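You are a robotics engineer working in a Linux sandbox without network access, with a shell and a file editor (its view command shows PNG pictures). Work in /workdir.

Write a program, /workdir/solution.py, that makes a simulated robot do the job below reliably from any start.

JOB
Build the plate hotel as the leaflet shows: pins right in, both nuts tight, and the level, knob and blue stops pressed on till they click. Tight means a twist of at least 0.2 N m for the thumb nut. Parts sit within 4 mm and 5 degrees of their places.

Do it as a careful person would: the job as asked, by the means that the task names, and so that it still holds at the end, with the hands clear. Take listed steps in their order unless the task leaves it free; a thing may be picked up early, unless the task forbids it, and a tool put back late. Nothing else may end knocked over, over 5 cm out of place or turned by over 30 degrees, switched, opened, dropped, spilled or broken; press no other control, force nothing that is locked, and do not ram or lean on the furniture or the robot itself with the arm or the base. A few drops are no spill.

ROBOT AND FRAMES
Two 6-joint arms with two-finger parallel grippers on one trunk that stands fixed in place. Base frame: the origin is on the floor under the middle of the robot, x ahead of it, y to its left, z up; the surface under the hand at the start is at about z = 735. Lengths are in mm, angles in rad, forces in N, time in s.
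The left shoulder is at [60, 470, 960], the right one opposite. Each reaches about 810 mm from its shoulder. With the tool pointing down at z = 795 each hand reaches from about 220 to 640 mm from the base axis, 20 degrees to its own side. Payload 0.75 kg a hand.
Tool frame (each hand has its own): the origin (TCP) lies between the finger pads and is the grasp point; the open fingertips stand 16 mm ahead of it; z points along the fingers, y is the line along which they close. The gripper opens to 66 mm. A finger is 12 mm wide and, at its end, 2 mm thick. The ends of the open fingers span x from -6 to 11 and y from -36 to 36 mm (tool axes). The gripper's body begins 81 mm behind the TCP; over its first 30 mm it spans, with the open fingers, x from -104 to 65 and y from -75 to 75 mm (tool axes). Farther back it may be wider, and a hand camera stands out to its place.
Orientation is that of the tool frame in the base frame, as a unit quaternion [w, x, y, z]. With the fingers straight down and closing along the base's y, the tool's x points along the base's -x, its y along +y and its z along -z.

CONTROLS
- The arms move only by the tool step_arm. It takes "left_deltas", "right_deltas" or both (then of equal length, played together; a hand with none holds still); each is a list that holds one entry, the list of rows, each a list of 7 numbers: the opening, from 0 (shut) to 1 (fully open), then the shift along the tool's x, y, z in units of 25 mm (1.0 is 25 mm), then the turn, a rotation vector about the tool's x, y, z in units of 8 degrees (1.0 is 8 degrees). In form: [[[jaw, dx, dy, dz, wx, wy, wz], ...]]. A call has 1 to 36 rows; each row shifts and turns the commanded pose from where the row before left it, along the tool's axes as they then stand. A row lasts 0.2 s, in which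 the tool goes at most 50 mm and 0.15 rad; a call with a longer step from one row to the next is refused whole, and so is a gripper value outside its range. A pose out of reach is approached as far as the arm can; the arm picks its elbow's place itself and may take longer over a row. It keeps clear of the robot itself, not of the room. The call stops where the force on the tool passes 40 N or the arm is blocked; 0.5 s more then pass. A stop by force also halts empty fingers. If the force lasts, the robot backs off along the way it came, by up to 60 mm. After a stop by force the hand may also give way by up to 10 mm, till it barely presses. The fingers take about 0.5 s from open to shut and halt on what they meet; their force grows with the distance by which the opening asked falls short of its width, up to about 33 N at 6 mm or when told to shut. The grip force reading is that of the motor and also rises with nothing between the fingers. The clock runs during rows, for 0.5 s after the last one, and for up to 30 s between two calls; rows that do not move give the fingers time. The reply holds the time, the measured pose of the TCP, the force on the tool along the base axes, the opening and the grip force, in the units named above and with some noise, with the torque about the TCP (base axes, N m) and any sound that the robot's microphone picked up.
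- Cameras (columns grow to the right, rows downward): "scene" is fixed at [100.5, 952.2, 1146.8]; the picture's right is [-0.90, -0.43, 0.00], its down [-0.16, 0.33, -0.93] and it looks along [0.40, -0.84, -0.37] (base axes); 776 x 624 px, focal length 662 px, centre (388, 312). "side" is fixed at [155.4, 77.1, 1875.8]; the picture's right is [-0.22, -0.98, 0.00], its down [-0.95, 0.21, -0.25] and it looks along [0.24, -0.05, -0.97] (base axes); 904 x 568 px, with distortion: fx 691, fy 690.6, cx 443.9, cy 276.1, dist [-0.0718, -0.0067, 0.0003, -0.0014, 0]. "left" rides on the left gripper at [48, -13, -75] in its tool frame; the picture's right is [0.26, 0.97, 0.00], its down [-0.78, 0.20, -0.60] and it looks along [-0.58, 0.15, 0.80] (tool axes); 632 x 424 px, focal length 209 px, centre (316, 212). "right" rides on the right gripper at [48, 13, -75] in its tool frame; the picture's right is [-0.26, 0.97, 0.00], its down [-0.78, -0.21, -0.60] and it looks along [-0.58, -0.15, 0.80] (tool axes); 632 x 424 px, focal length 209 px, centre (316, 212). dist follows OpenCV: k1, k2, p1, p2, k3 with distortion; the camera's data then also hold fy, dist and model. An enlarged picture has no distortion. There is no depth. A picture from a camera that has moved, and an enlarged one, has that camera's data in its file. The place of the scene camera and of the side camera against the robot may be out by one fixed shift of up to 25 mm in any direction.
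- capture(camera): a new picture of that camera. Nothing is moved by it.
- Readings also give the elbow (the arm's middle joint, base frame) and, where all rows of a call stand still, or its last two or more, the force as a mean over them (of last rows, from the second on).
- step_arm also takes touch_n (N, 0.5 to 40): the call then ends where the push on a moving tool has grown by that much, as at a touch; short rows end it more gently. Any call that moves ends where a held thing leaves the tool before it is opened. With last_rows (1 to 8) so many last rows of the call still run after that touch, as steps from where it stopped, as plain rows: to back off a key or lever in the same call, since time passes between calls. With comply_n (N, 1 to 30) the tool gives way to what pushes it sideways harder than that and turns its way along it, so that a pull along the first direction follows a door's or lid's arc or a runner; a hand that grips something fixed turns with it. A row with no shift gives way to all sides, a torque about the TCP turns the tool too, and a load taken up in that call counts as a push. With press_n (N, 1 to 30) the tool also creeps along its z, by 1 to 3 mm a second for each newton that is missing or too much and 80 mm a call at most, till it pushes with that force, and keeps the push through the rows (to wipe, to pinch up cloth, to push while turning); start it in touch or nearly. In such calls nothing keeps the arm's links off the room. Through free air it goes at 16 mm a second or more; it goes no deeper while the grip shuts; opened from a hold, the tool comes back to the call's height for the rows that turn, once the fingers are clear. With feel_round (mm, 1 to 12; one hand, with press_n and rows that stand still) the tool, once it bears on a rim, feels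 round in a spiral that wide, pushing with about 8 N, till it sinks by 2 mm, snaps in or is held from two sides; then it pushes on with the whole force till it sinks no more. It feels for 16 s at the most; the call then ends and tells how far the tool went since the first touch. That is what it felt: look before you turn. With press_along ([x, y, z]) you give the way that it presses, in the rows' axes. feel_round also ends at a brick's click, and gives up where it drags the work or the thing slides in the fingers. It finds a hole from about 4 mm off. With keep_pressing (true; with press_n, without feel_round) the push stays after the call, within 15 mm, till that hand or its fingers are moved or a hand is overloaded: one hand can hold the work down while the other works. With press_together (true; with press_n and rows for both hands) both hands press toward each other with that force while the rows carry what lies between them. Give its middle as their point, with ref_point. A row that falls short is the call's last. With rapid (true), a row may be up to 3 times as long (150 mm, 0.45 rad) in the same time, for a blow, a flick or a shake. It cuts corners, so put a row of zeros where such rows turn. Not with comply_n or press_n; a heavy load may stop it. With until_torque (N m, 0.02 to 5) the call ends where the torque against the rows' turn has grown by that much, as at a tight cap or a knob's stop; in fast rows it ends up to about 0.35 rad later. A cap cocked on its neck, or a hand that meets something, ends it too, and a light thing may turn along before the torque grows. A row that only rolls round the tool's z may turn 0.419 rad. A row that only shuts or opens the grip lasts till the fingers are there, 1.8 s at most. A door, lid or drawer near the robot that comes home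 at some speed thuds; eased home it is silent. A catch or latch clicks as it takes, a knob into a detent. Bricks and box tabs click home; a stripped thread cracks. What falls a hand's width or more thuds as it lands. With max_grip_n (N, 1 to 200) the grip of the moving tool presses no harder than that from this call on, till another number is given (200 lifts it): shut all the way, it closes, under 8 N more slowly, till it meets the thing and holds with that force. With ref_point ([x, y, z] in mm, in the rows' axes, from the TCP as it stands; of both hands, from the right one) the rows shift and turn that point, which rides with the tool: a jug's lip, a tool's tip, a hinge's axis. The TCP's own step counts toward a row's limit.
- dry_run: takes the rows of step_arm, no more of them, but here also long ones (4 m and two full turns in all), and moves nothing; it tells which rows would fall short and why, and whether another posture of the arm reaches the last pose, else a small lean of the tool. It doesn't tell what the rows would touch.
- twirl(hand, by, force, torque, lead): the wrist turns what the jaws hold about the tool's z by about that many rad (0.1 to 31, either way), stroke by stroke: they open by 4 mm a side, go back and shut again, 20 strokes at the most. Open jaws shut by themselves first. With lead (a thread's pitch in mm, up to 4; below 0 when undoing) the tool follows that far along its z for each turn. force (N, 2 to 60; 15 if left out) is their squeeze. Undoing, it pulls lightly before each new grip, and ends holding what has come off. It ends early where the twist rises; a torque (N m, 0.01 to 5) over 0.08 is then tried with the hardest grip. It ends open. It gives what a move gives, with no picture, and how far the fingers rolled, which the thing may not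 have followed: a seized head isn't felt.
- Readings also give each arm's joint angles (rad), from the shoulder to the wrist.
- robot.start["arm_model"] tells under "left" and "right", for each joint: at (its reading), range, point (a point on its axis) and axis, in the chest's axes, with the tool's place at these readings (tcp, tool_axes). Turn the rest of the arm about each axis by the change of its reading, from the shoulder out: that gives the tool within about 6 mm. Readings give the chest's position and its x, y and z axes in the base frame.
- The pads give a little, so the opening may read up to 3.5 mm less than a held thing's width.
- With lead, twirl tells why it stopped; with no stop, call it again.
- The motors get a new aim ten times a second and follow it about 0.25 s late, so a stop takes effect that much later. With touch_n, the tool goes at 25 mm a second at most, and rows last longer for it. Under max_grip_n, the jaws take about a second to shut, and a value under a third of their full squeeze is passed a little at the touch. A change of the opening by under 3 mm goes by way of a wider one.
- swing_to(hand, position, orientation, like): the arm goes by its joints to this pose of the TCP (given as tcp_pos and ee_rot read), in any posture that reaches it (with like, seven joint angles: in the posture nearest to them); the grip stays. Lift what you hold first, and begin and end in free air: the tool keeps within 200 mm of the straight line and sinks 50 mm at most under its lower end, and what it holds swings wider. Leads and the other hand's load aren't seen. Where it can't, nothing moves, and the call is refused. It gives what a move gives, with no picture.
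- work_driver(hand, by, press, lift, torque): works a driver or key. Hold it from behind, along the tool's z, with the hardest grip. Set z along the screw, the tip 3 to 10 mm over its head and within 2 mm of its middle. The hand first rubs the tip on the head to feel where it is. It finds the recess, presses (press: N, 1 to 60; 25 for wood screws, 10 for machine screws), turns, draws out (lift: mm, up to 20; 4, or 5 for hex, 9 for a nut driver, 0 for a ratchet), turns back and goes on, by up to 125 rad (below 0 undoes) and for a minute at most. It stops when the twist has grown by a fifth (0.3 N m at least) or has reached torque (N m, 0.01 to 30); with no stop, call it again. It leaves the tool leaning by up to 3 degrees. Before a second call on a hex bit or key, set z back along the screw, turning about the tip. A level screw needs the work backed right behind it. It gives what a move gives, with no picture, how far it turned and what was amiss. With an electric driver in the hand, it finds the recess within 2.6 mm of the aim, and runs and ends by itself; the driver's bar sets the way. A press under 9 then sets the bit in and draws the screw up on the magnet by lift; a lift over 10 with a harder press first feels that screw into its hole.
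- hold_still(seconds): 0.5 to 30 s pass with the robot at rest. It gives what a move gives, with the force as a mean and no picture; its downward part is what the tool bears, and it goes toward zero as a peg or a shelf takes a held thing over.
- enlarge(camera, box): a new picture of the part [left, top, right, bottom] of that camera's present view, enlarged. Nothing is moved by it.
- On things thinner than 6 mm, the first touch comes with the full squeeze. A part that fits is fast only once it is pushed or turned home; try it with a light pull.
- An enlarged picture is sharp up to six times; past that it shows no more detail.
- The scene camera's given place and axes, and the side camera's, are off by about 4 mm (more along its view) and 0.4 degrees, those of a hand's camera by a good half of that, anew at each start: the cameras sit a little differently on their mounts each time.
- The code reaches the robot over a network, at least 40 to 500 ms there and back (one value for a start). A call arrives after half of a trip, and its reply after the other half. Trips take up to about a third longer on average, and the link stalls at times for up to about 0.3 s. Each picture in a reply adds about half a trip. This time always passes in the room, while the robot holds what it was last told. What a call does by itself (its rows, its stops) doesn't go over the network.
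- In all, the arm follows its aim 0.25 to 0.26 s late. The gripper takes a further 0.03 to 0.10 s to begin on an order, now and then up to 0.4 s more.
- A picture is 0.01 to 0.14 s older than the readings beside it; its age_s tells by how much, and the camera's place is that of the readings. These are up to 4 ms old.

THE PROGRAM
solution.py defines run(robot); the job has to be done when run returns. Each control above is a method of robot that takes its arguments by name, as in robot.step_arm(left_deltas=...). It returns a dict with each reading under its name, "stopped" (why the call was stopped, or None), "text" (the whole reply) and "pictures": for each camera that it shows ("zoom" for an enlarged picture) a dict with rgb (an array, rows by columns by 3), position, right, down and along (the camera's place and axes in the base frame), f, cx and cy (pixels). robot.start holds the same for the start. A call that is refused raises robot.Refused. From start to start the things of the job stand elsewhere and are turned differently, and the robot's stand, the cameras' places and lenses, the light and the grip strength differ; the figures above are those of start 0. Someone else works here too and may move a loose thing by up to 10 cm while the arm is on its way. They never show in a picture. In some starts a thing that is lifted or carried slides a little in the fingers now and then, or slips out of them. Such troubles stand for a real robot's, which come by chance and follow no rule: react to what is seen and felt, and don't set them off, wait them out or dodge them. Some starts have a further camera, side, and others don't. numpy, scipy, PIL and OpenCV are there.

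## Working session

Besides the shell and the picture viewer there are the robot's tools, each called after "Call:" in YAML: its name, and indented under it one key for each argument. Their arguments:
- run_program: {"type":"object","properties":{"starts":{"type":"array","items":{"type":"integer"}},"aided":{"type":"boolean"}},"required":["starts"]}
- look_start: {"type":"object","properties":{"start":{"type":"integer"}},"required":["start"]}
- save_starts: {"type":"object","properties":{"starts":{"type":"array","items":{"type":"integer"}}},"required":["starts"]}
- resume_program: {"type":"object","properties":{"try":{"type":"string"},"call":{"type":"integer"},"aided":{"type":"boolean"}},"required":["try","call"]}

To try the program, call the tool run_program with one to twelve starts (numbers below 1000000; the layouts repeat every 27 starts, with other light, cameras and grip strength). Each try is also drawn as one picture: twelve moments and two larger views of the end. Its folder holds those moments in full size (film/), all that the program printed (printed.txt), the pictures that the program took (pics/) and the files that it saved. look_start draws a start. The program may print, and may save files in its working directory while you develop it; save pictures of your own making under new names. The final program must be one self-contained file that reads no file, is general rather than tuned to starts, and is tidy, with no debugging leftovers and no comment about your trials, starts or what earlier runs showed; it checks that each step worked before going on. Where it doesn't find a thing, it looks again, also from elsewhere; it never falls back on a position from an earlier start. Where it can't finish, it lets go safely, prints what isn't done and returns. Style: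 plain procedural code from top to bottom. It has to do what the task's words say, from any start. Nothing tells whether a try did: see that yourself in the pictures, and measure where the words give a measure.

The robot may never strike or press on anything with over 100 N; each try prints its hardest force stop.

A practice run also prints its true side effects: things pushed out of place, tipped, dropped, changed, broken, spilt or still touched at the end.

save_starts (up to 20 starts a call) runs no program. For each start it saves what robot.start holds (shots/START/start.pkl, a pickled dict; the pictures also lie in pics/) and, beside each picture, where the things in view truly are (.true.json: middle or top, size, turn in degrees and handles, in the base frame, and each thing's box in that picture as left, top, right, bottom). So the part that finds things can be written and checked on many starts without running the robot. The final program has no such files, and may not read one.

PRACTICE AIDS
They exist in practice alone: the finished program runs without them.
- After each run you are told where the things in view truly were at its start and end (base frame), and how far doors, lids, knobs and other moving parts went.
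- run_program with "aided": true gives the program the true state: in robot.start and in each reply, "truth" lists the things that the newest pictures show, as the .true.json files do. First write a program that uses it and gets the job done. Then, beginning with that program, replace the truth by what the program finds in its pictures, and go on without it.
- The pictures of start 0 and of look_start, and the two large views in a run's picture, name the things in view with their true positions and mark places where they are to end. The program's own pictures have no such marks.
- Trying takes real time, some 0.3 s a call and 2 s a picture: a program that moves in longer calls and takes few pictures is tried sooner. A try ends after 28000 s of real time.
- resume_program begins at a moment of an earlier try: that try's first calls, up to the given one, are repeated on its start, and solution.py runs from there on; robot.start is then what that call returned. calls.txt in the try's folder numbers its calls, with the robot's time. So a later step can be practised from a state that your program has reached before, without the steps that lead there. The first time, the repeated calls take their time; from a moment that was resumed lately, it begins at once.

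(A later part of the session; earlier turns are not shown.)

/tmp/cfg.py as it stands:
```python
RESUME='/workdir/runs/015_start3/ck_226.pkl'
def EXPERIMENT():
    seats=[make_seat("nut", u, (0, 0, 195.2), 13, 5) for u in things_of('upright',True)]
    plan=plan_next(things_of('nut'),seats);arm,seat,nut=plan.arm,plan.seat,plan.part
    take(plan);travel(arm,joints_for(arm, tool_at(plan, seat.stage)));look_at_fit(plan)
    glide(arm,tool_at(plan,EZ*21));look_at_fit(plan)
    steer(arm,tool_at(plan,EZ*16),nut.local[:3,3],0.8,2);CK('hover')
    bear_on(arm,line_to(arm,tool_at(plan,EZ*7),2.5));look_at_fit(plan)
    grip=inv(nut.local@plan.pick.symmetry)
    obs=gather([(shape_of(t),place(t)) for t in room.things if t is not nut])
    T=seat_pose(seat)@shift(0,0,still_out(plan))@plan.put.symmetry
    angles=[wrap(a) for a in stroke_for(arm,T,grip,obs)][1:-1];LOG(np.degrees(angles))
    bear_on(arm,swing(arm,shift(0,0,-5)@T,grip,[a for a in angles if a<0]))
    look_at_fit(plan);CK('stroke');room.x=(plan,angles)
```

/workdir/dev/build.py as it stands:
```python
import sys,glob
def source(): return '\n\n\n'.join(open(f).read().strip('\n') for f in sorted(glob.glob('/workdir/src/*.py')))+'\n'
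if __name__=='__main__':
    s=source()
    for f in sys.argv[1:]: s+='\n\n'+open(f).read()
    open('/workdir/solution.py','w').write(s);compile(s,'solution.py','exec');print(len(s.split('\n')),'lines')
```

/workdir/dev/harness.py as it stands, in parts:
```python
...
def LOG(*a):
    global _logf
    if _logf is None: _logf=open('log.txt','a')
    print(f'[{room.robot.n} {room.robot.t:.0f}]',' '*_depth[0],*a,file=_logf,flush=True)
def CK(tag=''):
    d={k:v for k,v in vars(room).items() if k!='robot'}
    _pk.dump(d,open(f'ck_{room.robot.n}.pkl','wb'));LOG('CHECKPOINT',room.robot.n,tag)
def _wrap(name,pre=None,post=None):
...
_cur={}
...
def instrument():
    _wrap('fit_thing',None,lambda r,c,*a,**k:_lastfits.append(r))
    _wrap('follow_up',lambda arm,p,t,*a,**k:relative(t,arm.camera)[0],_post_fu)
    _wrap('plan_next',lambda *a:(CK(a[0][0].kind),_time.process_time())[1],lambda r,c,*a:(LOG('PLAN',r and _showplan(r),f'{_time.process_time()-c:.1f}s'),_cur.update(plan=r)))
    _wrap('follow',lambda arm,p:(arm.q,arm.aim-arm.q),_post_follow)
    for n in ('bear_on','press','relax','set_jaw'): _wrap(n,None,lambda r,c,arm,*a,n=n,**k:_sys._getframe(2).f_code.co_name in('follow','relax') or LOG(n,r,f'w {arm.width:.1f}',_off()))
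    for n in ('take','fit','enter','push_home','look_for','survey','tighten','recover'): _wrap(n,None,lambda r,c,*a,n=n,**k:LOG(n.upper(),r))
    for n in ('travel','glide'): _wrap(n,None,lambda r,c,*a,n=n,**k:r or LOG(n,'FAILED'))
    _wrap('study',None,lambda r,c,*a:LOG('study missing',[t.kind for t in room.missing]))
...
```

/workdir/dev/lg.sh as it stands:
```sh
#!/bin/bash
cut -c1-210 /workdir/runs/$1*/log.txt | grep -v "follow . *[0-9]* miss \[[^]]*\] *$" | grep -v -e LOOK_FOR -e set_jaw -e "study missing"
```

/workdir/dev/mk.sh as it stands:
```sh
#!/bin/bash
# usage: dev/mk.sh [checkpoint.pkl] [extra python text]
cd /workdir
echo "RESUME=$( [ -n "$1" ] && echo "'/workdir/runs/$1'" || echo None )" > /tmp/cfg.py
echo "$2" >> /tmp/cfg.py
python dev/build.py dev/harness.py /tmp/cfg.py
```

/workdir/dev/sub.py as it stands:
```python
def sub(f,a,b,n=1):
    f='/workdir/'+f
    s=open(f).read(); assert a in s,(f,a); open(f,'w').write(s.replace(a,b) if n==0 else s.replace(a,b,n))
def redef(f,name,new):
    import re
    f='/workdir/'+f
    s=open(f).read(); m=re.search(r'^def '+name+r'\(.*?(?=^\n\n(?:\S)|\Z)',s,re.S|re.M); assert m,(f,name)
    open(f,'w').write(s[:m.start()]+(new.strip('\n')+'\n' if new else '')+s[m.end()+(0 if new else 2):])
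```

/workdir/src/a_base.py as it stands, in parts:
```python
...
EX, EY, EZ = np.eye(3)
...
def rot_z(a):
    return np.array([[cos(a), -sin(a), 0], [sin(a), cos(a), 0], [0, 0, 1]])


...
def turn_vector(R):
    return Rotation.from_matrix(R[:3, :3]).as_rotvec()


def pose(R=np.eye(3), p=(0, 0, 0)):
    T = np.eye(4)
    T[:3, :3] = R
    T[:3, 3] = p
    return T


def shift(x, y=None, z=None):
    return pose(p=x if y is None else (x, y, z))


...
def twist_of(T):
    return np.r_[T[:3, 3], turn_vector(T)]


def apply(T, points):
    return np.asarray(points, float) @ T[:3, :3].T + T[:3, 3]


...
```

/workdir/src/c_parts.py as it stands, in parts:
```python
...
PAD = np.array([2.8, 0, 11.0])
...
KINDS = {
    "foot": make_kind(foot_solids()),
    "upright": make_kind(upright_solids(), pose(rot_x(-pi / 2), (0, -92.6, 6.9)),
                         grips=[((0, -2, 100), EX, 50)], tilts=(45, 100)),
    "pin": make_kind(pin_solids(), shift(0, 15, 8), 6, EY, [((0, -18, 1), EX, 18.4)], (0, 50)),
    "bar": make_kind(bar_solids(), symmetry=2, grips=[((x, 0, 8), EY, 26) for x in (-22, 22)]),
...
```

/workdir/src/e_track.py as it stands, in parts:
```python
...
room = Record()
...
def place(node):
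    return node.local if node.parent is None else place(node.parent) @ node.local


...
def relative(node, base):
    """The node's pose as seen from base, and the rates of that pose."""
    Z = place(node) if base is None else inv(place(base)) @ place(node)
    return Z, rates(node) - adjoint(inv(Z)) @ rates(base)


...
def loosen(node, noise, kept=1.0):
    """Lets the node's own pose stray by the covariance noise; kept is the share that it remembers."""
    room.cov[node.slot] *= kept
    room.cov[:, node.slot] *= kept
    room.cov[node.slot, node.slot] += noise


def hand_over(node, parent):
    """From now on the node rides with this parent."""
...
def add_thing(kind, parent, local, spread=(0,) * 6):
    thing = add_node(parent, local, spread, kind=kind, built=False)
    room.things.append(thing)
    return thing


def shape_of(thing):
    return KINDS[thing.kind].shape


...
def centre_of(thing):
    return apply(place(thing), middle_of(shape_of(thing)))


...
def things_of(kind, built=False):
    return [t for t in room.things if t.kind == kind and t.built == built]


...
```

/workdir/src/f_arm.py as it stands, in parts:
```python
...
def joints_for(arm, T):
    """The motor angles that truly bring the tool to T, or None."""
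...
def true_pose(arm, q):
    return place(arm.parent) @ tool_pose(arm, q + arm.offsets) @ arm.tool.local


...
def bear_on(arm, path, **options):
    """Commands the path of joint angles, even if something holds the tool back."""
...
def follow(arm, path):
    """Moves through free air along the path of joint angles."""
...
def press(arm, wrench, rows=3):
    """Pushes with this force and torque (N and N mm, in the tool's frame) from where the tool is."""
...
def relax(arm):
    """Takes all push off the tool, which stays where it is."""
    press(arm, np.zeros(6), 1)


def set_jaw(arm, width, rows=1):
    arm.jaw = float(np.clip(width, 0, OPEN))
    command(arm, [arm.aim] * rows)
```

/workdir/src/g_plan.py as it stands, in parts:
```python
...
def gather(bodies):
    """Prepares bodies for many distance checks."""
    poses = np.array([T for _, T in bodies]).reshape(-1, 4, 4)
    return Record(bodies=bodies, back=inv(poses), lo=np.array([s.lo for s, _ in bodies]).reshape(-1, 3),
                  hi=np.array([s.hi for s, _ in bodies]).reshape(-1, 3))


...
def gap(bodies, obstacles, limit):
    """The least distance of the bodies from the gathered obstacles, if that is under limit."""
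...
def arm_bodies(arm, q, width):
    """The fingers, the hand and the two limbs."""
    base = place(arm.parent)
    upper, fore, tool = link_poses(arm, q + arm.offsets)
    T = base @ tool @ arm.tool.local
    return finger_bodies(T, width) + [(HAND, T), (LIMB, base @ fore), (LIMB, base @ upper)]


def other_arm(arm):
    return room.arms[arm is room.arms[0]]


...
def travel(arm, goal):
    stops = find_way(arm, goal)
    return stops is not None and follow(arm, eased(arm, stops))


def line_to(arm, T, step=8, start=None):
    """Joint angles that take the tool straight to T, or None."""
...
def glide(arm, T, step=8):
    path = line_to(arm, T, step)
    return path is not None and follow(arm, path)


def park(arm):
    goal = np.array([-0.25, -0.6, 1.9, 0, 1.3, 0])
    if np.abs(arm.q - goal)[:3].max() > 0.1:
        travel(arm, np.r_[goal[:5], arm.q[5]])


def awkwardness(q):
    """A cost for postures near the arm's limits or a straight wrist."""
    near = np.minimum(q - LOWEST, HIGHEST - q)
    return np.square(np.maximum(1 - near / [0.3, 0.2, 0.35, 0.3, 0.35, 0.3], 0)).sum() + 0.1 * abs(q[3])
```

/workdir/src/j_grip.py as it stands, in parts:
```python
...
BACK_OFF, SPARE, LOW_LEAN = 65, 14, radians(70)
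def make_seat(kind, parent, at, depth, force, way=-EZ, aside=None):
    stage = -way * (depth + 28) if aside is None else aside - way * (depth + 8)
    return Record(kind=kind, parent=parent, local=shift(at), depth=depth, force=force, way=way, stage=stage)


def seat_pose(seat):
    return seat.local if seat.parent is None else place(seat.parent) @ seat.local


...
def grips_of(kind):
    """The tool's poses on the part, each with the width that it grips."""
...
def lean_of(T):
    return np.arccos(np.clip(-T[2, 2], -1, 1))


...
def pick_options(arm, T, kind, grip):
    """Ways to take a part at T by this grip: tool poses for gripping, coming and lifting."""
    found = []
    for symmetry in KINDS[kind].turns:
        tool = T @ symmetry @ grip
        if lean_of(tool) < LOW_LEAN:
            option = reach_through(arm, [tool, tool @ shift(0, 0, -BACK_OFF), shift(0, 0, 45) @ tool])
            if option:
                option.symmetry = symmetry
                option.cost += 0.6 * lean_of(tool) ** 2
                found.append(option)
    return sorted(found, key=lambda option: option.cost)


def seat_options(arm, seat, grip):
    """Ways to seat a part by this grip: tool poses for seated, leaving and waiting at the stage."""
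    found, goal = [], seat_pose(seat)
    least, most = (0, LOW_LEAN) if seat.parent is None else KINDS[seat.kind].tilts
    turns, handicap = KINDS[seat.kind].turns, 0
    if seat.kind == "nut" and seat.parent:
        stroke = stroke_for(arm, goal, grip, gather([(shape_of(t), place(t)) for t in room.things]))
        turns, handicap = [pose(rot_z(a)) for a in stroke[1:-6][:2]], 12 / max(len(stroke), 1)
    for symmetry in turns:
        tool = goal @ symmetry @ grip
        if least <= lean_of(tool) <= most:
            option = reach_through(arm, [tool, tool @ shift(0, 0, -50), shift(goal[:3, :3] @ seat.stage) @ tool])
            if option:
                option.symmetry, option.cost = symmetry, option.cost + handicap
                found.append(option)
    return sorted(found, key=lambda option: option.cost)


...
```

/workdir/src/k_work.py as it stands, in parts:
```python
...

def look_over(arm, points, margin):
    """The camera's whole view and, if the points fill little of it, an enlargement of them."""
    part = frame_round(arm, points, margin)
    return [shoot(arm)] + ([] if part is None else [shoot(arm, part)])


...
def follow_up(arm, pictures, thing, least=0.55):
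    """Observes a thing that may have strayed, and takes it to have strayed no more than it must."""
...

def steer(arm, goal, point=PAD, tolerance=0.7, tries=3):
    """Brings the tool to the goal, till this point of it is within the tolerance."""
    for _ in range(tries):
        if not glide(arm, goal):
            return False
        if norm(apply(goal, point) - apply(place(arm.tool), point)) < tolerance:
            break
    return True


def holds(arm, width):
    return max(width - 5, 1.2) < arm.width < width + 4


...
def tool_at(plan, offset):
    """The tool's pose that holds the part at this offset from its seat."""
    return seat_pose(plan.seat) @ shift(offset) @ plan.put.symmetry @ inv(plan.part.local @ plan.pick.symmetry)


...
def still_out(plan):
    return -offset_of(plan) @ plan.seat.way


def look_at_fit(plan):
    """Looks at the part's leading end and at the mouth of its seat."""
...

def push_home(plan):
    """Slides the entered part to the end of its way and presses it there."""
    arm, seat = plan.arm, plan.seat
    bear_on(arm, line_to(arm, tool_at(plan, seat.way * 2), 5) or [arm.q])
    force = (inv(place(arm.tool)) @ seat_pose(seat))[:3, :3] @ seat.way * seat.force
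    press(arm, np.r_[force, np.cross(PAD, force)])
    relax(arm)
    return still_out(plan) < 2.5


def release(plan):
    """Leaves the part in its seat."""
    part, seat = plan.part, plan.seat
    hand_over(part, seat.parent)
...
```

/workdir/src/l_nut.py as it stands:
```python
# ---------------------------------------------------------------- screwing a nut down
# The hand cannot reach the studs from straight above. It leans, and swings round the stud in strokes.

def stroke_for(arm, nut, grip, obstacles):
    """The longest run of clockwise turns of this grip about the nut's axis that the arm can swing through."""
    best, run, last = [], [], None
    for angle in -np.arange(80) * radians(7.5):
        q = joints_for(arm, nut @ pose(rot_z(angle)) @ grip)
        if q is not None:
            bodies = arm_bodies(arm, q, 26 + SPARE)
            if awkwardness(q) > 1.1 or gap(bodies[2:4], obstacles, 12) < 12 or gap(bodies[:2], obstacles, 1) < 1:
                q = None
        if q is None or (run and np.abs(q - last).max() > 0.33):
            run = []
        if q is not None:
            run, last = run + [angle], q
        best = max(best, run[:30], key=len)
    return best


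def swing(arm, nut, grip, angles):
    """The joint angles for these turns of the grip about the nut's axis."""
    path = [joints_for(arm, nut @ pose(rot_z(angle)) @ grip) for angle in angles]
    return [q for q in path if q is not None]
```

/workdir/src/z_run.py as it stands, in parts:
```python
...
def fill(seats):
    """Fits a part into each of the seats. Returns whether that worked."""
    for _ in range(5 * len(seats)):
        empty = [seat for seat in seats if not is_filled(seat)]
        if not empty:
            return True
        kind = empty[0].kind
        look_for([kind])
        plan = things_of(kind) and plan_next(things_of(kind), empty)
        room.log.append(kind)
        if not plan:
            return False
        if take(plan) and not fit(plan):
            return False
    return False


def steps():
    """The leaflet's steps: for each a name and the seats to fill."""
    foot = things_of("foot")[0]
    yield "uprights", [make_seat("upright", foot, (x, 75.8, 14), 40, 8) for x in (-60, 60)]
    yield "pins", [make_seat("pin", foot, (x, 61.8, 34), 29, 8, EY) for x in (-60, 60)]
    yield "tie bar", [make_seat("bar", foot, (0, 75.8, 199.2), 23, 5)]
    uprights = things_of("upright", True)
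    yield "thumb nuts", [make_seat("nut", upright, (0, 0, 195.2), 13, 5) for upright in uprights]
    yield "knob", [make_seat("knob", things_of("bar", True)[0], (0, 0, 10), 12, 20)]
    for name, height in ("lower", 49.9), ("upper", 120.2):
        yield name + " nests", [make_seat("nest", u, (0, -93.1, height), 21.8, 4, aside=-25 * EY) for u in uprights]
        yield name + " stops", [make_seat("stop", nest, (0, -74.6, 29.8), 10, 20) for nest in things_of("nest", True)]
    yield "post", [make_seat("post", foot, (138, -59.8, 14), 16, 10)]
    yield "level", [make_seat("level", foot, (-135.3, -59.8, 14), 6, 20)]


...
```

View /workdir/v/a.png

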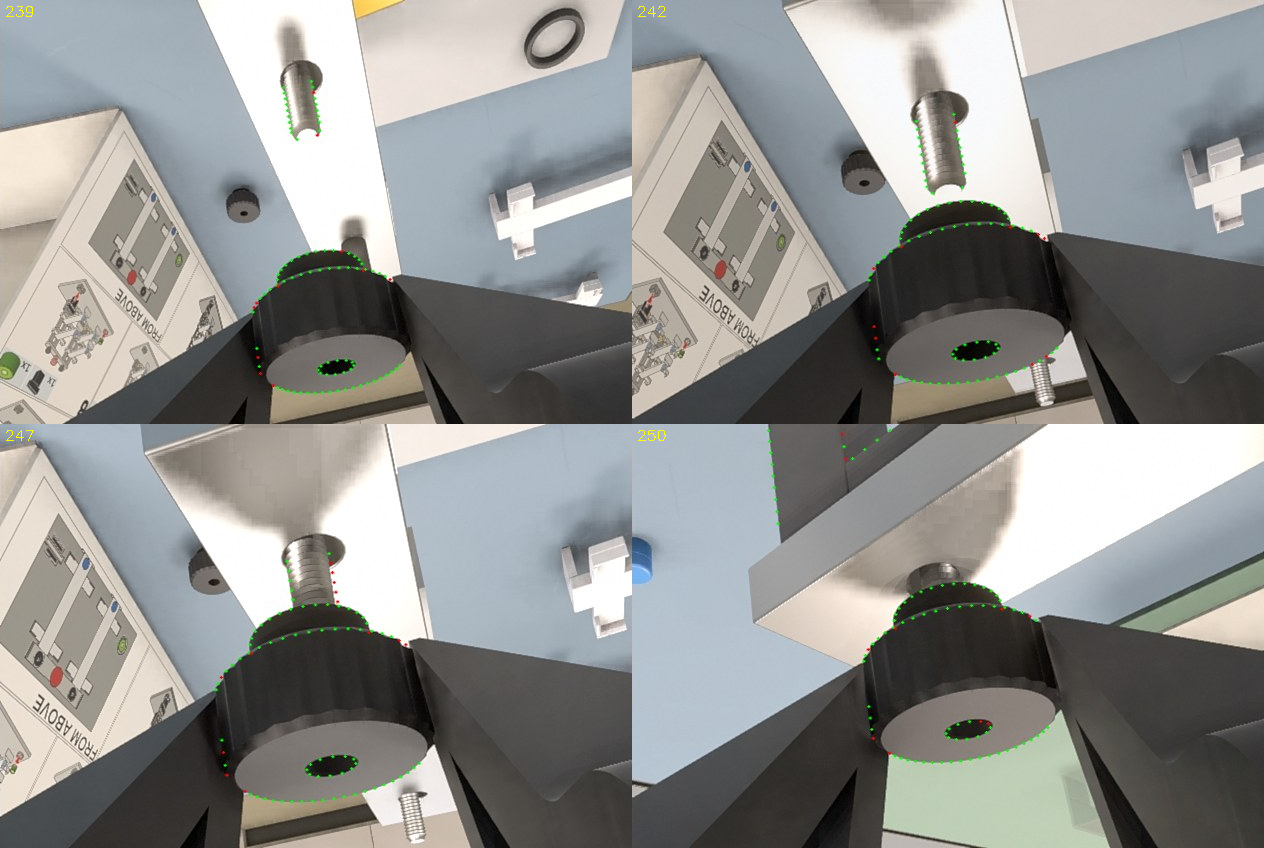

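```bash
cd /workdir; cat > /tmp/x.py <<'EOF'
def EXPERIMENT():
    plan,angles=room.x;arm,seat,nut=plan.arm,plan.seat,plan.part;_cur['plan']=plan
    def M(): return np.array(room.robot.last[arm.name+'_force']).round(),room.robot.last[arm.name+'_moment']
    press(arm,np.r_[place(arm.tool)[:3,:3].T@(-3*EZ),0,0,0]);look_at_fit(plan);relax(arm)
    hand_over(nut,seat.parent);nut.built=True
    angles=angles[1:]
    for k in range(8):
        set_jaw(arm,38)
        T=seat_pose(seat)@shift(0,0,nut.local[2,3]-195.2)@plan.put.symmetry
        follow(arm,swing(arm,shift(0,0,1)@T,plan.grip,list(angles[::-1])+[angles[0]+0.06,angles[0]+0.08]))
        pics=look_over(arm,[centre_of(nut)],35)
        loosen(nut,np.diag([0,0,.5,0,0,0]))
        for t in (things_of('bar',True)[0],seat.parent,nut): follow_up(arm,pics,t)
        LOG('NUT',nut.local[:3,3]-(0,0,195.2));CK()
        T=seat_pose(seat)@shift(0,0,nut.local[2,3]-195.2)@plan.put.symmetry
        steer(arm,T@pose(rot_z(angles[0]+0.05))@plan.grip,PAD,1.5,2)
        set_jaw(arm,0)
        ok=bear_on(arm,swing(arm,shift(0,0,-1)@T,plan.grip,list(angles)+[angles[-1]-0.06,angles[-1]-0.08]),until_torque=0.25);LOG('STROKE',M(),twist_of(inv(T@pose(rot_z(angles[-1]-0.08)))@place(arm.tool)@inv(plan.grip)))
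        if not ok: break
    CK()
EOF
dev/mk.sh 019_start3/ck_250.pkl "$(cat /tmp/x.py)"
```

```text
1810 lines
```

Call:
resume_program:
  try: "019_start3"
  call: 250

```text
start 3: the program ran to its end; ended at 454 s after 61 calls; force stops 0; side effects: ph nut1 is still touched; picture: runs/020_start3/film.png
truly, at the start (base frame, mm): hotel foot middle [455.0, -30.0, 762.0], turned -90.0 degrees; slotted upright middle [485.0, 281.0, 747.0], turned 6.0 degrees; locking pin middle [278.0, 101.0, 743.0], turned -68.0 degrees; plate nest middle [334.0, 262.0, 755.0], turned -82.0 degrees; plate nest middle [365.0, 478.0, 755.0], turned 88.0 degrees; slotted upright middle [478.0, -333.0, 747.0], turned 178.0 degrees; locking pin middle [270.0, -159.0, 743.0], turned -100.0 degrees; plate nest middle [324.0, -268.0, 755.0], turned -100.0 degrees; plate nest middle [344.0, -476.0, 755.0], turned -36.0 degrees; tie bar middle [272.0, -45.0, 746.0], turned -109.0 degrees; target post middle [743.0, -216.0, 764.0], turned -5.0 degrees; camera target middle [568.0, -467.0, 771.0], turned -13.0 degrees; thumb nut middle [621.0, 176.0, 744.0], turned -64.0 degrees; plate stop middle [574.0, 201.0, 744.0], turned -4.0 degrees; plate stop middle [565.0, 267.0, 744.0], turned -21.0 degrees; thumb nut middle [590.0, -247.0, 744.0], turned 53.0 degrees
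truly, at the end (base frame, mm): hotel foot middle [455.0, -30.0, 762.0], turned -90.0 degrees; slotted upright middle [525.0, 30.0, 853.0], turned -90.0 degrees; locking pin middle [515.0, 30.0, 768.0], turned -89.0 degrees; plate nest middle [334.0, 262.0, 755.0], turned -82.0 degrees; plate nest middle [365.0, 478.0, 755.0], turned 88.0 degrees; slotted upright middle [525.0, -90.0, 853.0], turned -91.0 degrees; locking pin middle [514.0, -90.0, 768.0], turned -88.0 degrees; plate nest middle [324.0, -268.0, 755.0], turned -100.0 degrees; plate nest middle [344.0, -476.0, 755.0], turned -36.0 degrees; tie bar middle [529.0, -31.0, 945.0], turned 90.0 degrees; target post middle [743.0, -216.0, 764.0], turned -5.0 degrees; camera target middle [568.0, -467.0, 771.0], turned -13.0 degrees; thumb nut middle [621.0, 176.0, 744.0], turned -64.0 degrees; plate stop middle [574.0, 201.0, 744.0], turned -4.0 degrees; plate stop middle [565.0, 267.0, 744.0], turned -21.0 degrees; thumb nut middle [530.0, -89.0, 956.0], turned 69.0 degrees
calls 311 t 454 built 6
```

```bash
cd /workdir; dev/lg.sh 020
```

```text
[251 353]  press True w 25.0 off [-0.3  0.3  6.7] rot [  -1.9   -0.5 -112.1] w 25.0 F [1. 2. 6.] Mz 0.0
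[253 353]  see nut True moved [ 0.  -0.  -0.1] 0.2 n 63 0.86/49/1 0.87/48/0 0.89/50/0
[253 353]  see upright True moved [ 0.4  0.1 -0.1] 0.2 n 123 0.88/113/5 0.88/114/0 0.89/115/0
[254 355]  relax None w 25.0 off [ 0.1 -0.7  7. ] rot [  -2.4   -0.8 -111.9] w 25.0 F [-5. -7. -6.] Mz 0.05
[258 360]  see bar True moved [-0.3 -0.1 -0.8] 0.2 n 119 0.98/102/1 0.98/102/1 0.98/102/0
[258 360]  see upright True moved [-0.9  0.4 -0.3] 0.7 n 55 0.75/38/5 0.82/44/1 0.80/45/0
[258 360]  see nut True moved [ 0.5  0.  -0.4] 0.5 n 79 0.87/58/4 0.89/60/3 0.86/58/1
[258 360]  NUT [ 0.22 -0.29  6.76]
[258 360]  CHECKPOINT 258 
[261 367]  bear_on True w 24.6 
[261 367]  STROKE (array([-5., -7.,  0.]), [0.07, -0.05, 0.13]) [-1.59  0.28 -1.54  0.   -0.01 -0.01]
[265 372]  see bar True moved [-0.4 -0.  -0.7] 0.1 n 121 0.95/101/1 0.95/100/0 0.95/100/0
[265 372]  see upright True moved [ 0.2  0.5 -0. ] 0.6 n 63 0.86/48/1 0.90/62/0 0.94/64/0
[265 372]  see nut True moved [ 0.1 -0.8 -0.5] 0.3 n 79 0.86/59/4 0.86/60/4 0.88/62/1
[265 372]  NUT [ 0.35 -0.15  6.1 ]
[265 372]  CHECKPOINT 265 
[268 379]  bear_on True w 24.5 
[268 379]  STROKE (array([-6., -8., -0.]), [0.1, -0.08, 0.14]) [-3.3   0.18  0.07  0.   -0.   -0.  ]
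[272 384]  see bar True moved [-0.2 -0.2 -0.6] 0.2 n 121 0.95/101/2 0.95/102/0 0.95/102/0
[272 384]  see upright True moved [-0.6  0.2 -0. ] 0.1 n 62 0.90/50/3 0.90/50/0 0.89/50/0
[272 384]  see nut True moved [ 0.1 -0.2 -0.3] 0.2 n 81 0.83/58/2 0.81/58/2 0.81/59/1
[272 384]  NUT [0.43 0.   5.68]
[272 384]  CHECKPOINT 272 
[275 392]  bear_on True w 24.6 
[275 392]  STROKE (array([-5., -8.,  0.]), [-0.06, -0.11, 0.12]) [-1.46  0.69 -0.23 -0.   -0.01 -0.  ]
[279 397]  see bar True moved [-0.1 -0.5 -0.4] 0.1 n 128 0.96/108/1 0.95/107/0 0.97/109/0
[279 397]  see upright True moved [0.  0.1 0. ] 0.1 n 52 0.94/66/0 0.94/67/0 0.94/66/0
[279 397]  see nut True moved [ 0.1 -0.2 -0.3] 0.2 n 79 0.89/61/2 0.88/61/2 0.81/59/0
[279 397]  NUT [0.5  0.09 5.27]
[279 397]  CHECKPOINT 279 
[282 404]  bear_on True w 24.4 
[282 404]  STROKE (array([-6., -8.,  0.]), [0.06, 0.04, 0.08]) [-1.74  0.85 -0.2  -0.   -0.01 -0.  ]
[286 410]  see bar True moved [-0.3 -0.2 -0.5] 0.1 n 126 0.95/104/1 0.95/102/0 0.95/103/0
[286 410]  see upright True moved [ 0.3  0.1 -0.1] 0.1 n 62 0.89/52/1 0.89/52/0 0.87/51/0
[286 410]  see nut True moved [ 0.1 -0.2 -0.3] 0.1 n 81 0.84/61/2 0.83/59/2 0.81/58/0
[286 410]  NUT [0.55 0.13 4.9 ]
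[286 410]  CHECKPOINT 286 
[290 417]  bear_on True w 24.3 
[290 417]  STROKE (array([-5., -8., -0.]), [0.13, -0.05, 0.1]) [-1.43  0.49 -0.9   0.   -0.01 -0.01]
[294 423]  see bar True moved [-0.5 -0.2 -0.4] 0.1 n 132 0.95/110/1 0.95/110/0 0.95/110/0
[294 423]  see upright True moved [ 0.   0.1 -0. ] 0.0 n 73 0.89/62/0 0.90/62/0 0.90/62/0
[294 423]  see nut True moved [-0.  -0.2 -0.2] 0.1 n 79 0.86/60/1 0.86/60/1 0.88/61/0
[294 423]  NUT [0.6  0.15 4.59]
[294 423]  CHECKPOINT 294 
[297 430]  bear_on True w 24.4 
[297 430]  STROKE (array([-6., -8.,  1.]), [0.11, -0.01, 0.08]) [-1.33  0.28 -0.89 -0.   -0.01 -0.01]
[301 435]  see bar True moved [-0.2 -0.5 -0.4] 0.1 n 129 0.96/108/1 0.96/108/0 0.96/108/0
[301 435]  see upright True moved [-0.1  0.2 -0.1] 0.0 n 82 0.94/73/0 0.93/73/0 0.93/73/0
[301 435]  see nut True moved [-0.  -0.1 -0.3] 0.1 n 81 0.84/61/1 0.85/60/1 0.84/60/0
[301 435]  NUT [0.66 0.17 4.27]
[301 435]  CHECKPOINT 301 
[304 442]  bear_on True w 24.6 
[304 442]  STROKE (array([-6., -9., -1.]), [0.13, 0.08, 0.1]) [-1.97  0.25  0.03 -0.01 -0.   -0.  ]
[308 447]  see bar True moved [-0.1 -0.2 -0.4] 0.1 n 129 0.97/107/0 0.97/107/0 0.97/107/0
[308 447]  see upright True moved [-0.1  0.1 -0.1] 0.0 n 63 0.92/53/0 0.92/54/0 0.91/54/0
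[308 447]  see nut True moved [-0.  -0.2 -0.3] 0.1 n 80 0.82/59/1 0.81/59/1 0.80/60/0
[308 447]  NUT [0.7  0.18 3.91]
[308 447]  CHECKPOINT 308 
[311 454]  bear_on True w 24.7 
[311 454]  STROKE (array([-4., -6.,  0.]), [0.11, -0.16, 0.09]) [-1.8   0.72  0.51 -0.01 -0.   -0.01]
[311 454]  CHECKPOINT 311 
[311 454]  CHECKPOINT 311 end
```

```bash
cd /workdir; cat > /tmp/x.py <<'EOF'
def EXPERIMENT():
    plan,angles=room.x;arm,seat,nut=plan.arm,plan.seat,plan.part;_cur['plan']=plan
    def M(): return np.array(room.robot.last[arm.name+'_force']).round(),room.robot.last[arm.name+'_moment']
    angles=angles[1:];z=nut.local[2,3]-195.2-0.33
    for k in range(14):
        arm.jaw=38
        T=seat_pose(seat)@shift(0,0,z)@plan.put.symmetry
        follow(arm,[arm.q]*2+swing(arm,T,plan.grip,list(angles[::-1])+[angles[0]+0.06,angles[0]+0.08]))
        if k%4==0 or z<1:
            pics=look_over(arm,[centre_of(nut)],35)
            nut.local[2,3]=195.2+z;loosen(nut,np.diag([0,0,.5,0,0,0]))
            for t in (things_of('bar',True)[0],seat.parent,nut): follow_up(arm,pics,t)
            z=nut.local[2,3]-195.2
            LOG('NUT',z,relative(nut,things_of('bar',True)[0])[0][:3,3]);CK()
        arm.jaw=0
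        if z>0.9:
            ok=bear_on(arm,[arm.q]*3+swing(arm,shift(0,0,-1)@T,plan.grip,list(angles)+[angles[-1]-0.06,angles[-1]-0.08]),until_torque=0.25);LOG('STROKE',M(),twist_of(inv(T@pose(rot_z(angles[-1]-0.08)))@place(arm.tool)@inv(plan.grip)))
            z-=0.33
            if not ok: break
        else:
            set_jaw(arm,0)
            for a in angles:
                ok=bear_on(arm,swing(arm,shift(0,0,-1)@T,plan.grip,[a+0.065,a]));d=twist_of(inv(T@pose(rot_z(a)))@place(arm.tool)@inv(plan.grip))
                LOG('S',round(np.degrees(a)),M(),round(np.degrees(d[5]),1),arm.width)
                if abs(M()[1][2])>0.3: room.hit=getattr(room,'hit',0)+1
            z-=0.33
            if getattr(room,'hit',0)>4: break
    CK()
EOF
dev/mk.sh 020_start3/ck_311.pkl "$(cat /tmp/x.py)"
```

```text
1818 lines
```

Call:
resume_program:
  try: "020_start3"
  call: 311

```text
start 3: the program ran to its end; ended at 575 s after 44 calls; force stops 0; side effects: ph nut1 is still touched; picture: runs/021_start3/film.png
truly, at the start (base frame, mm): hotel foot middle [455.0, -30.0, 762.0], turned -90.0 degrees; slotted upright middle [485.0, 281.0, 747.0], turned 6.0 degrees; locking pin middle [278.0, 101.0, 743.0], turned -68.0 degrees; plate nest middle [334.0, 262.0, 755.0], turned -82.0 degrees; plate nest middle [365.0, 478.0, 755.0], turned 88.0 degrees; slotted upright middle [478.0, -333.0, 747.0], turned 178.0 degrees; locking pin middle [270.0, -159.0, 743.0], turned -100.0 degrees; plate nest middle [324.0, -268.0, 755.0], turned -100.0 degrees; plate nest middle [344.0, -476.0, 755.0], turned -36.0 degrees; tie bar middle [272.0, -45.0, 746.0], turned -109.0 degrees; target post middle [743.0, -216.0, 764.0], turned -5.0 degrees; camera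 target middle [568.0, -467.0, 771.0], turned -13.0 degrees; thumb nut middle [621.0, 176.0, 744.0], turned -64.0 degrees; plate stop middle [574.0, 201.0, 744.0], turned -4.0 degrees; plate stop middle [565.0, 267.0, 744.0], turned -21.0 degrees; thumb nut middle [590.0, -247.0, 744.0], turned 53.0 degrees
truly, at the end (base frame, mm): hotel foot middle [455.0, -30.0, 762.0], turned -90.0 degrees; slotted upright middle [526.0, 30.0, 853.0], turned -90.0 degrees; locking pin middle [515.0, 30.0, 768.0], turned -89.0 degrees; plate nest middle [334.0, 262.0, 755.0], turned -82.0 degrees; plate nest middle [365.0, 478.0, 755.0], turned 88.0 degrees; slotted upright middle [525.0, -90.0, 853.0], turned -91.0 degrees; locking pin middle [514.0, -90.0, 768.0], turned -88.0 degrees; plate nest middle [324.0, -268.0, 755.0], turned -100.0 degrees; plate nest middle [344.0, -476.0, 755.0], turned -36.0 degrees; tie bar middle [530.0, -31.0, 945.0], turned 90.0 degrees; target post middle [743.0, -216.0, 764.0], turned -5.0 degrees; camera target middle [568.0, -467.0, 771.0], turned -13.0 degrees; thumb nut middle [621.0, 176.0, 744.0], turned -64.0 degrees; plate stop middle [574.0, 201.0, 744.0], turned -4.0 degrees; plate stop middle [565.0, 267.0, 744.0], turned -21.0 degrees; thumb nut middle [530.0, -90.0, 953.0], turned -16.0 degrees
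calls 355 t 575 built 6
```

```bash
cd /workdir; dev/lg.sh 021 | grep -v -e bear_on -e "see "
```

```text
[314 458]  NUT 3.480999353853065 [60.26  0.02 13.79]
[314 458]  CHECKPOINT 314 
[315 466]  STROKE (array([-5., -7., -1.]), [0.14, 0.01, 0.1]) [-1.54  1.41 -0.67 -0.   -0.01  0.  ]
[317 477]  STROKE (array([-4., -8., -2.]), [0.15, -0.16, 0.11]) [-1.36  1.12 -0.5  -0.01 -0.   -0.  ]
[319 487]  STROKE (array([-6., -9.,  0.]), [0.11, 0.03, 0.09]) [-1.85  0.7  -0.06 -0.   -0.01 -0.  ]
[321 497]  STROKE (array([-5., -8.,  0.]), [0.19, -0.06, 0.09]) [-2.53  0.37  0.65 -0.01 -0.01 -0.01]
[324 502]  NUT 2.2444770639646663 [60.6   0.68 12.48]
[324 502]  CHECKPOINT 324 
[325 507]  STROKE (array([-6., -7., -2.]), [0.16, 0.0, 0.1]) [-1.67  0.39 -0.96 -0.   -0.02 -0.01]
[327 518]  STROKE (array([-5., -7., -1.]), [0.2, -0.14, 0.14]) [-1.64  1.25  0.53 -0.   -0.01 -0.01]
[329 529]  STROKE (array([-4., -7.,  0.]), [0.14, -0.04, 0.1]) [-0.96  0.72 -0.04 -0.   -0.01 -0.  ]
[331 539]  STROKE (array([-5., -8., -1.]), [0.13, -0.14, 0.11]) [-0.78  0.81 -0.38 -0.   -0.01 -0.01]
[334 544]  NUT 1.0221188434141197 [60.45  0.73 11.28]
[334 544]  CHECKPOINT 334 
[335 550]  STROKE (array([-6., -8., -0.]), [0.07, 0.11, 0.11]) [-1.26  1.37  0.54  0.   -0.01 -0.  ]
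[338 554]  NUT 0.6763510651989293 [60.4   0.57 10.89]
[338 554]  CHECKPOINT 338 
[340 557]  S 0 (array([8., 5., 1.]), [-0.1, 0.15, 0.08]) 0.1 24.0
[341 558]  S -7 (array([8., 4., 1.]), [-0.16, 0.13, 0.14]) 0.6 24.0
[342 559]  S -15 (array([7., 3., 1.]), [-0.22, 0.17, 0.1]) 0.6 24.0
[343 561]  S -22 (array([5., 4., 0.]), [-0.11, 0.25, 0.13]) 0.3 24.0
[344 562]  S -30 (array([6., 3., 1.]), [0.19, 0.11, 0.2]) 0.4 24.0
[345 563]  S -37 (array([ 4.,  3., -0.]), [0.12, 0.05, 0.11]) 0.3 24.0
[346 564]  S -45 (array([4., 4., 0.]), [0.0, 0.33, 0.3]) 0.7 24.0
[347 565]  S -52 (array([6., 5., 1.]), [0.21, 0.17, 0.37]) 0.6 24.0
[348 566]  S -60 (array([-2., -3.,  0.]), [0.27, 0.16, 0.46]) 1.1 24.1
[349 568]  S -67 (array([-3., -4., -0.]), [0.24, 0.09, 0.51]) 1.2 24.7
[350 569]  S -75 (array([-3., -4.,  0.]), [0.13, -0.02, 0.34]) 1.2 25.1
[351 570]  S -82 (array([-3., -5., -1.]), [0.19, -0.01, 0.35]) 0.8 24.9
[352 571]  S -90 (array([-5., -6., -0.]), [0.28, -0.04, 0.46]) 0.7 24.4
[353 572]  S -97 (array([-3., -6., -0.]), [0.21, -0.03, 0.68]) 1.8 24.7
[354 574]  S -105 (array([-5., -8., -1.]), [0.28, 0.02, 0.47]) 0.8 24.9
[355 575]  S -112 (array([-4., -7., -1.]), [0.19, -0.08, 0.39]) 0.6 24.8
[355 575]  CHECKPOINT 355 
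[355 575]  CHECKPOINT 355 end
```

```bash
cd /workdir; python - <<'EOF'
exec(open('/workdir/dev/sub.py').read())
sub('src/j_grip.py','''    turns, handicap = KINDS[seat.kind].turns, 0
    if seat.kind == "nut" and seat.parent:
        stroke = stroke_for(arm, goal, grip, gather([(shape_of(t), place(t)) for t in room.things]))
        turns, handicap = [pose(rot_z(a)) for a in stroke[1:-6][:2]], 12 / max(len(stroke), 1)
    for symmetry in turns:
''','''    for symmetry in KINDS[seat.kind].turns:
''')
sub('src/j_grip.py','option.symmetry, option.cost = symmetry, option.cost + handicap','option.symmetry = symmetry')
open('src/l_nut.py','w').write('''# ---------------------------------------------------------------- screwing a nut down
# The hand cannot reach the studs from straight above. It leans, and swings round the stud in strokes.

NUT_DOWN, NUT_WIDTH, PITCH, TIGHT = 195.2, 26, 1.0, 0.27


def stroke_for(arm, stud, grip, obstacles):
    """The longest run of clockwise turns of this grip about the stud that the arm can swing through."""
    best, run, last = [], [], None
    for angle in -np.arange(80) * radians(7.5):
        q = joints_for(arm, stud @ pose(rot_z(angle)) @ grip)
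        if q is not None:
            bodies = arm_bodies(arm, q, NUT_WIDTH + SPARE)
            if awkwardness(q) > 0.9 or gap(bodies[2:4], obstacles, 12) < 12 or gap(bodies[:2], obstacles, 1) < 1:
                q = None
        if q is None or (run and np.abs(q - last).max() > 0.3):
            run = []
        if q is not None:
            run, last = run + [angle], q
        best = max(best, run[:20], key=len)
    return best


def plan_stroke(nut):
    """The arm, the grip and the turns that give the longest stroke."""
    stud = place(nut.parent) @ shift(0, 0, NUT_DOWN)
    obstacles = gather([(shape_of(t), place(t)) for t in room.things if t is not nut])
    return max((Record(arm=arm, grip=grip, turns=stroke_for(arm, stud, grip, obstacles))
                for arm in room.arms for grip, _ in grips_of("nut") if lean_of(grip) < radians(48)),
               key=lambda stroke: len(stroke.turns) - lean_of(stroke.grip))


def swing(stroke, nut, turns, lower=0):
    """The joint angles for these turns of the grip about the stud; the last step is slowed."""
    stud = place(nut.parent) @ shift(0, 0, nut.local[2, 3] - lower)
    turns = [*turns[:-1], *np.interp([0.55, 0.85, 1], [0, 1], turns[-2:])]
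    path = [joints_for(stroke.arm, stud @ pose(rot_z(angle)) @ stroke.grip) for angle in turns]
    return [q for q in path if q is not None] or [stroke.arm.q]


def height_of_nut(arm, nut):
    """Looks at the nut. Returns how far it stands above the tie bar, or None if it is not on the stud."""
    pictures = look_over(arm, [centre_of(nut)], 35)
    loosen(nut, np.diag([0, 0, 0.4, 0, 0, 0]))
    seen = [follow_up(arm, pictures, thing) for thing in (things_of("bar", True)[0], nut.parent, nut)]
    return nut.local[2, 3] - NUT_DOWN if seen[2] else None


def screw_down(nut):
    """Turns the nut till it sits on the bar and twice in a row resists with the tight torque."""
    stroke = plan_stroke(nut)
    arm, turns, stalls, height = stroke.arm, stroke.turns, 0, None
    park(other_arm(arm))
    arm.jaw = NUT_WIDTH + SPARE
    if len(turns) < 5 or not (travel(arm, swing(stroke, nut, turns[1::-1], -22)[-1])):
        return False
    height_of_nut(arm, nut)
    glide(arm, true_pose(arm, swing(stroke, nut, turns[1::-1])[-1]))
    for count in range(int(16 * pi / PITCH / (turns[0] - turns[-1])) + 15):
        if count % 5 == 0 or stalls or height is None:
            height = height_of_nut(arm, nut)
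        steer(arm, true_pose(arm, swing(stroke, nut, turns[1::-1])[-1]), PAD, 2.5, 2, lazy=True)
        set_jaw(arm, 0)
        before, gripped = place(arm.tool), holds(arm, NUT_WIDTH)
        steps = np.arange(turns[0], turns[-1], -0.04)[1:25] if stalls else turns[1:]
        free = not gripped or bear_on(arm, swing(stroke, nut, steps, 1.5), until_torque=TIGHT)
        turned = norm(turn_vector(inv(before) @ place(arm.tool)))
        nut.local[2, 3] = max(NUT_DOWN, nut.local[2, 3] - PITCH * turned / (2 * pi))
        stalls = 0 if free else stalls + 1
        set_jaw(arm, NUT_WIDTH + SPARE)
        if not gripped or (stalls > 1 and height is not None and height < 1.8) or stalls > 5:
            break
        back = [angle for angle in turns[::-1] if turns[0] - angle < turned - 0.05]
        follow(arm, swing(stroke, nut, [turns[0] - turned] + back + turns[:1] * (not back)))
    glide(arm, shift(0, 0, 40) @ place(arm.tool))
    return gripped and 1 < stalls <= 5
''')
sub('src/k_work.py','''def steer(arm, goal, point=PAD, tolerance=0.7, tries=3):
    """Brings the tool to the goal, till this point of it is within the tolerance."""
    for _ in range(tries):
        if not glide(arm, goal):
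            return False
        if norm(apply(goal, point) - apply(place(arm.tool), point)) < tolerance:
            break
''','''def steer(arm, goal, point=PAD, tolerance=0.7, tries=3):
    """Brings the tool to the goal, till this point of it is within the tolerance."""
    for _ in range(tries):
        if norm(apply(goal, point) - apply(place(arm.tool), point)) > tolerance and not glide(arm, goal):
            return False
''')
sub('src/l_nut.py',', lazy=True','')
redef('src/k_work.py','push_home','''
def push_home(plan):
    """Slides the entered part to the end of its way and presses it there, a snap fit till it clicks."""
    arm, seat, clicks = plan.arm, plan.seat, room.clicks
    snaps = seat.kind in SNAP_FITS
    bear_on(arm, line_to(arm, tool_at(plan, seat.way * 2), 5) or [arm.q])
    for newtons in (8, 13, 19, 26, 33) if snaps else (seat.force,):
        if room.clicks == clicks:
            force = (inv(place(arm.tool)) @ seat_pose(seat))[:3, :3] @ seat.way * newtons
            press(arm, np.r_[force, np.cross(PAD, force)])
    relax(arm)
    return room.clicks > clicks if snaps else still_out(plan) < 2.5
''')
sub('src/k_work.py','def look_over(','SNAP_FITS = "knob", "stop", "level"\n\n\ndef look_over(')
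sub('src/z_run.py','''    yield "thumb nuts", [make_seat("nut", upright, (0, 0, 195.2), 13, 5) for upright in uprights]''','''    yield "thumb nuts", [make_seat("nut", upright, (0, 0, NUT_DOWN + 6.8), 6, 3) for upright in uprights]''')
sub('src/z_run.py','''        if not empty:
            return True
''','''        for nut in things_of("nut", True):
            nut.tight = nut.tight or screw_down(nut)
        if not empty and all(nut.tight for nut in things_of("nut", True)):
            return True
        if not empty:
            continue
''')
sub('src/e_track.py','kind=kind, built=False)','kind=kind, built=False, tight=False)')
sub('dev/harness.py',"'tighten','recover'","'screw_down','height_of_nut','recover'")
sub('dev/harness.py',"            EXPERIMENT()","            for t in room.things: t.tight=getattr(t,'tight',False)\n            EXPERIMENT()")
sub('dev/harness.py',"    _wrap('follow',","    _wrap('plan_stroke',lambda n:CK('screw'),lambda r,c,n:LOG('STROKE',r.arm.name,len(r.turns),np.degrees(lean_of(r.grip))))\n    _wrap('follow',")
EOF
dev/mk.sh 021_start3/ck_334.pkl "UPTO=5"
```

```text
1849 lines
```

Call:
resume_program:
  try: "021_start3"
  call: 334

```text
start 3: the program ran to its end; ended at 1044 s after 321 calls; force stops 0; side effects: none; picture: runs/022_start3/film.png
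truly, at the start (base frame, mm): hotel foot middle [455.0, -30.0, 762.0], turned -90.0 degrees; slotted upright middle [485.0, 281.0, 747.0], turned 6.0 degrees; locking pin middle [278.0, 101.0, 743.0], turned -68.0 degrees; plate nest middle [334.0, 262.0, 755.0], turned -82.0 degrees; plate nest middle [365.0, 478.0, 755.0], turned 88.0 degrees; slotted upright middle [478.0, -333.0, 747.0], turned 178.0 degrees; locking pin middle [270.0, -159.0, 743.0], turned -100.0 degrees; plate nest middle [324.0, -268.0, 755.0], turned -100.0 degrees; plate nest middle [344.0, -476.0, 755.0], turned -36.0 degrees; tie bar middle [272.0, -45.0, 746.0], turned -109.0 degrees; target post middle [743.0, -216.0, 764.0], turned -5.0 degrees; camera target middle [568.0, -467.0, 771.0], turned -13.0 degrees; thumb nut middle [621.0, 176.0, 744.0], turned -64.0 degrees; plate stop middle [574.0, 201.0, 744.0], turned -4.0 degrees; plate stop middle [565.0, 267.0, 744.0], turned -21.0 degrees; thumb nut middle [590.0, -247.0, 744.0], turned 53.0 degrees
truly, at the end (base frame, mm): hotel foot middle [458.0, -28.0, 762.0], turned -91.0 degrees; slotted upright middle [530.0, 30.0, 853.0], turned -91.0 degrees; locking pin middle [518.0, 31.0, 768.0], turned -91.0 degrees; plate nest middle [334.0, 262.0, 755.0], turned -82.0 degrees; plate nest middle [365.0, 478.0, 755.0], turned 88.0 degrees; slotted upright middle [528.0, -90.0, 853.0], turned -91.0 degrees; locking pin middle [515.0, -89.0, 768.0], turned -92.0 degrees; plate nest middle [324.0, -268.0, 755.0], turned -100.0 degrees; plate nest middle [344.0, -476.0, 755.0], turned -36.0 degrees; tie bar middle [534.0, -31.0, 945.0], turned 88.0 degrees; target post middle [743.0, -216.0, 764.0], turned -5.0 degrees; camera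 target middle [568.0, -467.0, 771.0], turned -13.0 degrees; thumb nut middle [535.0, 30.0, 953.0], turned -128.0 degrees; plate stop middle [574.0, 201.0, 744.0], turned -4.0 degrees; plate stop middle [565.0, 267.0, 744.0], turned -21.0 degrees; thumb nut middle [532.0, -90.0, 953.0], turned -1.0 degrees
Not done: knob and the steps after it.
calls 655 t 1044 built 7
```

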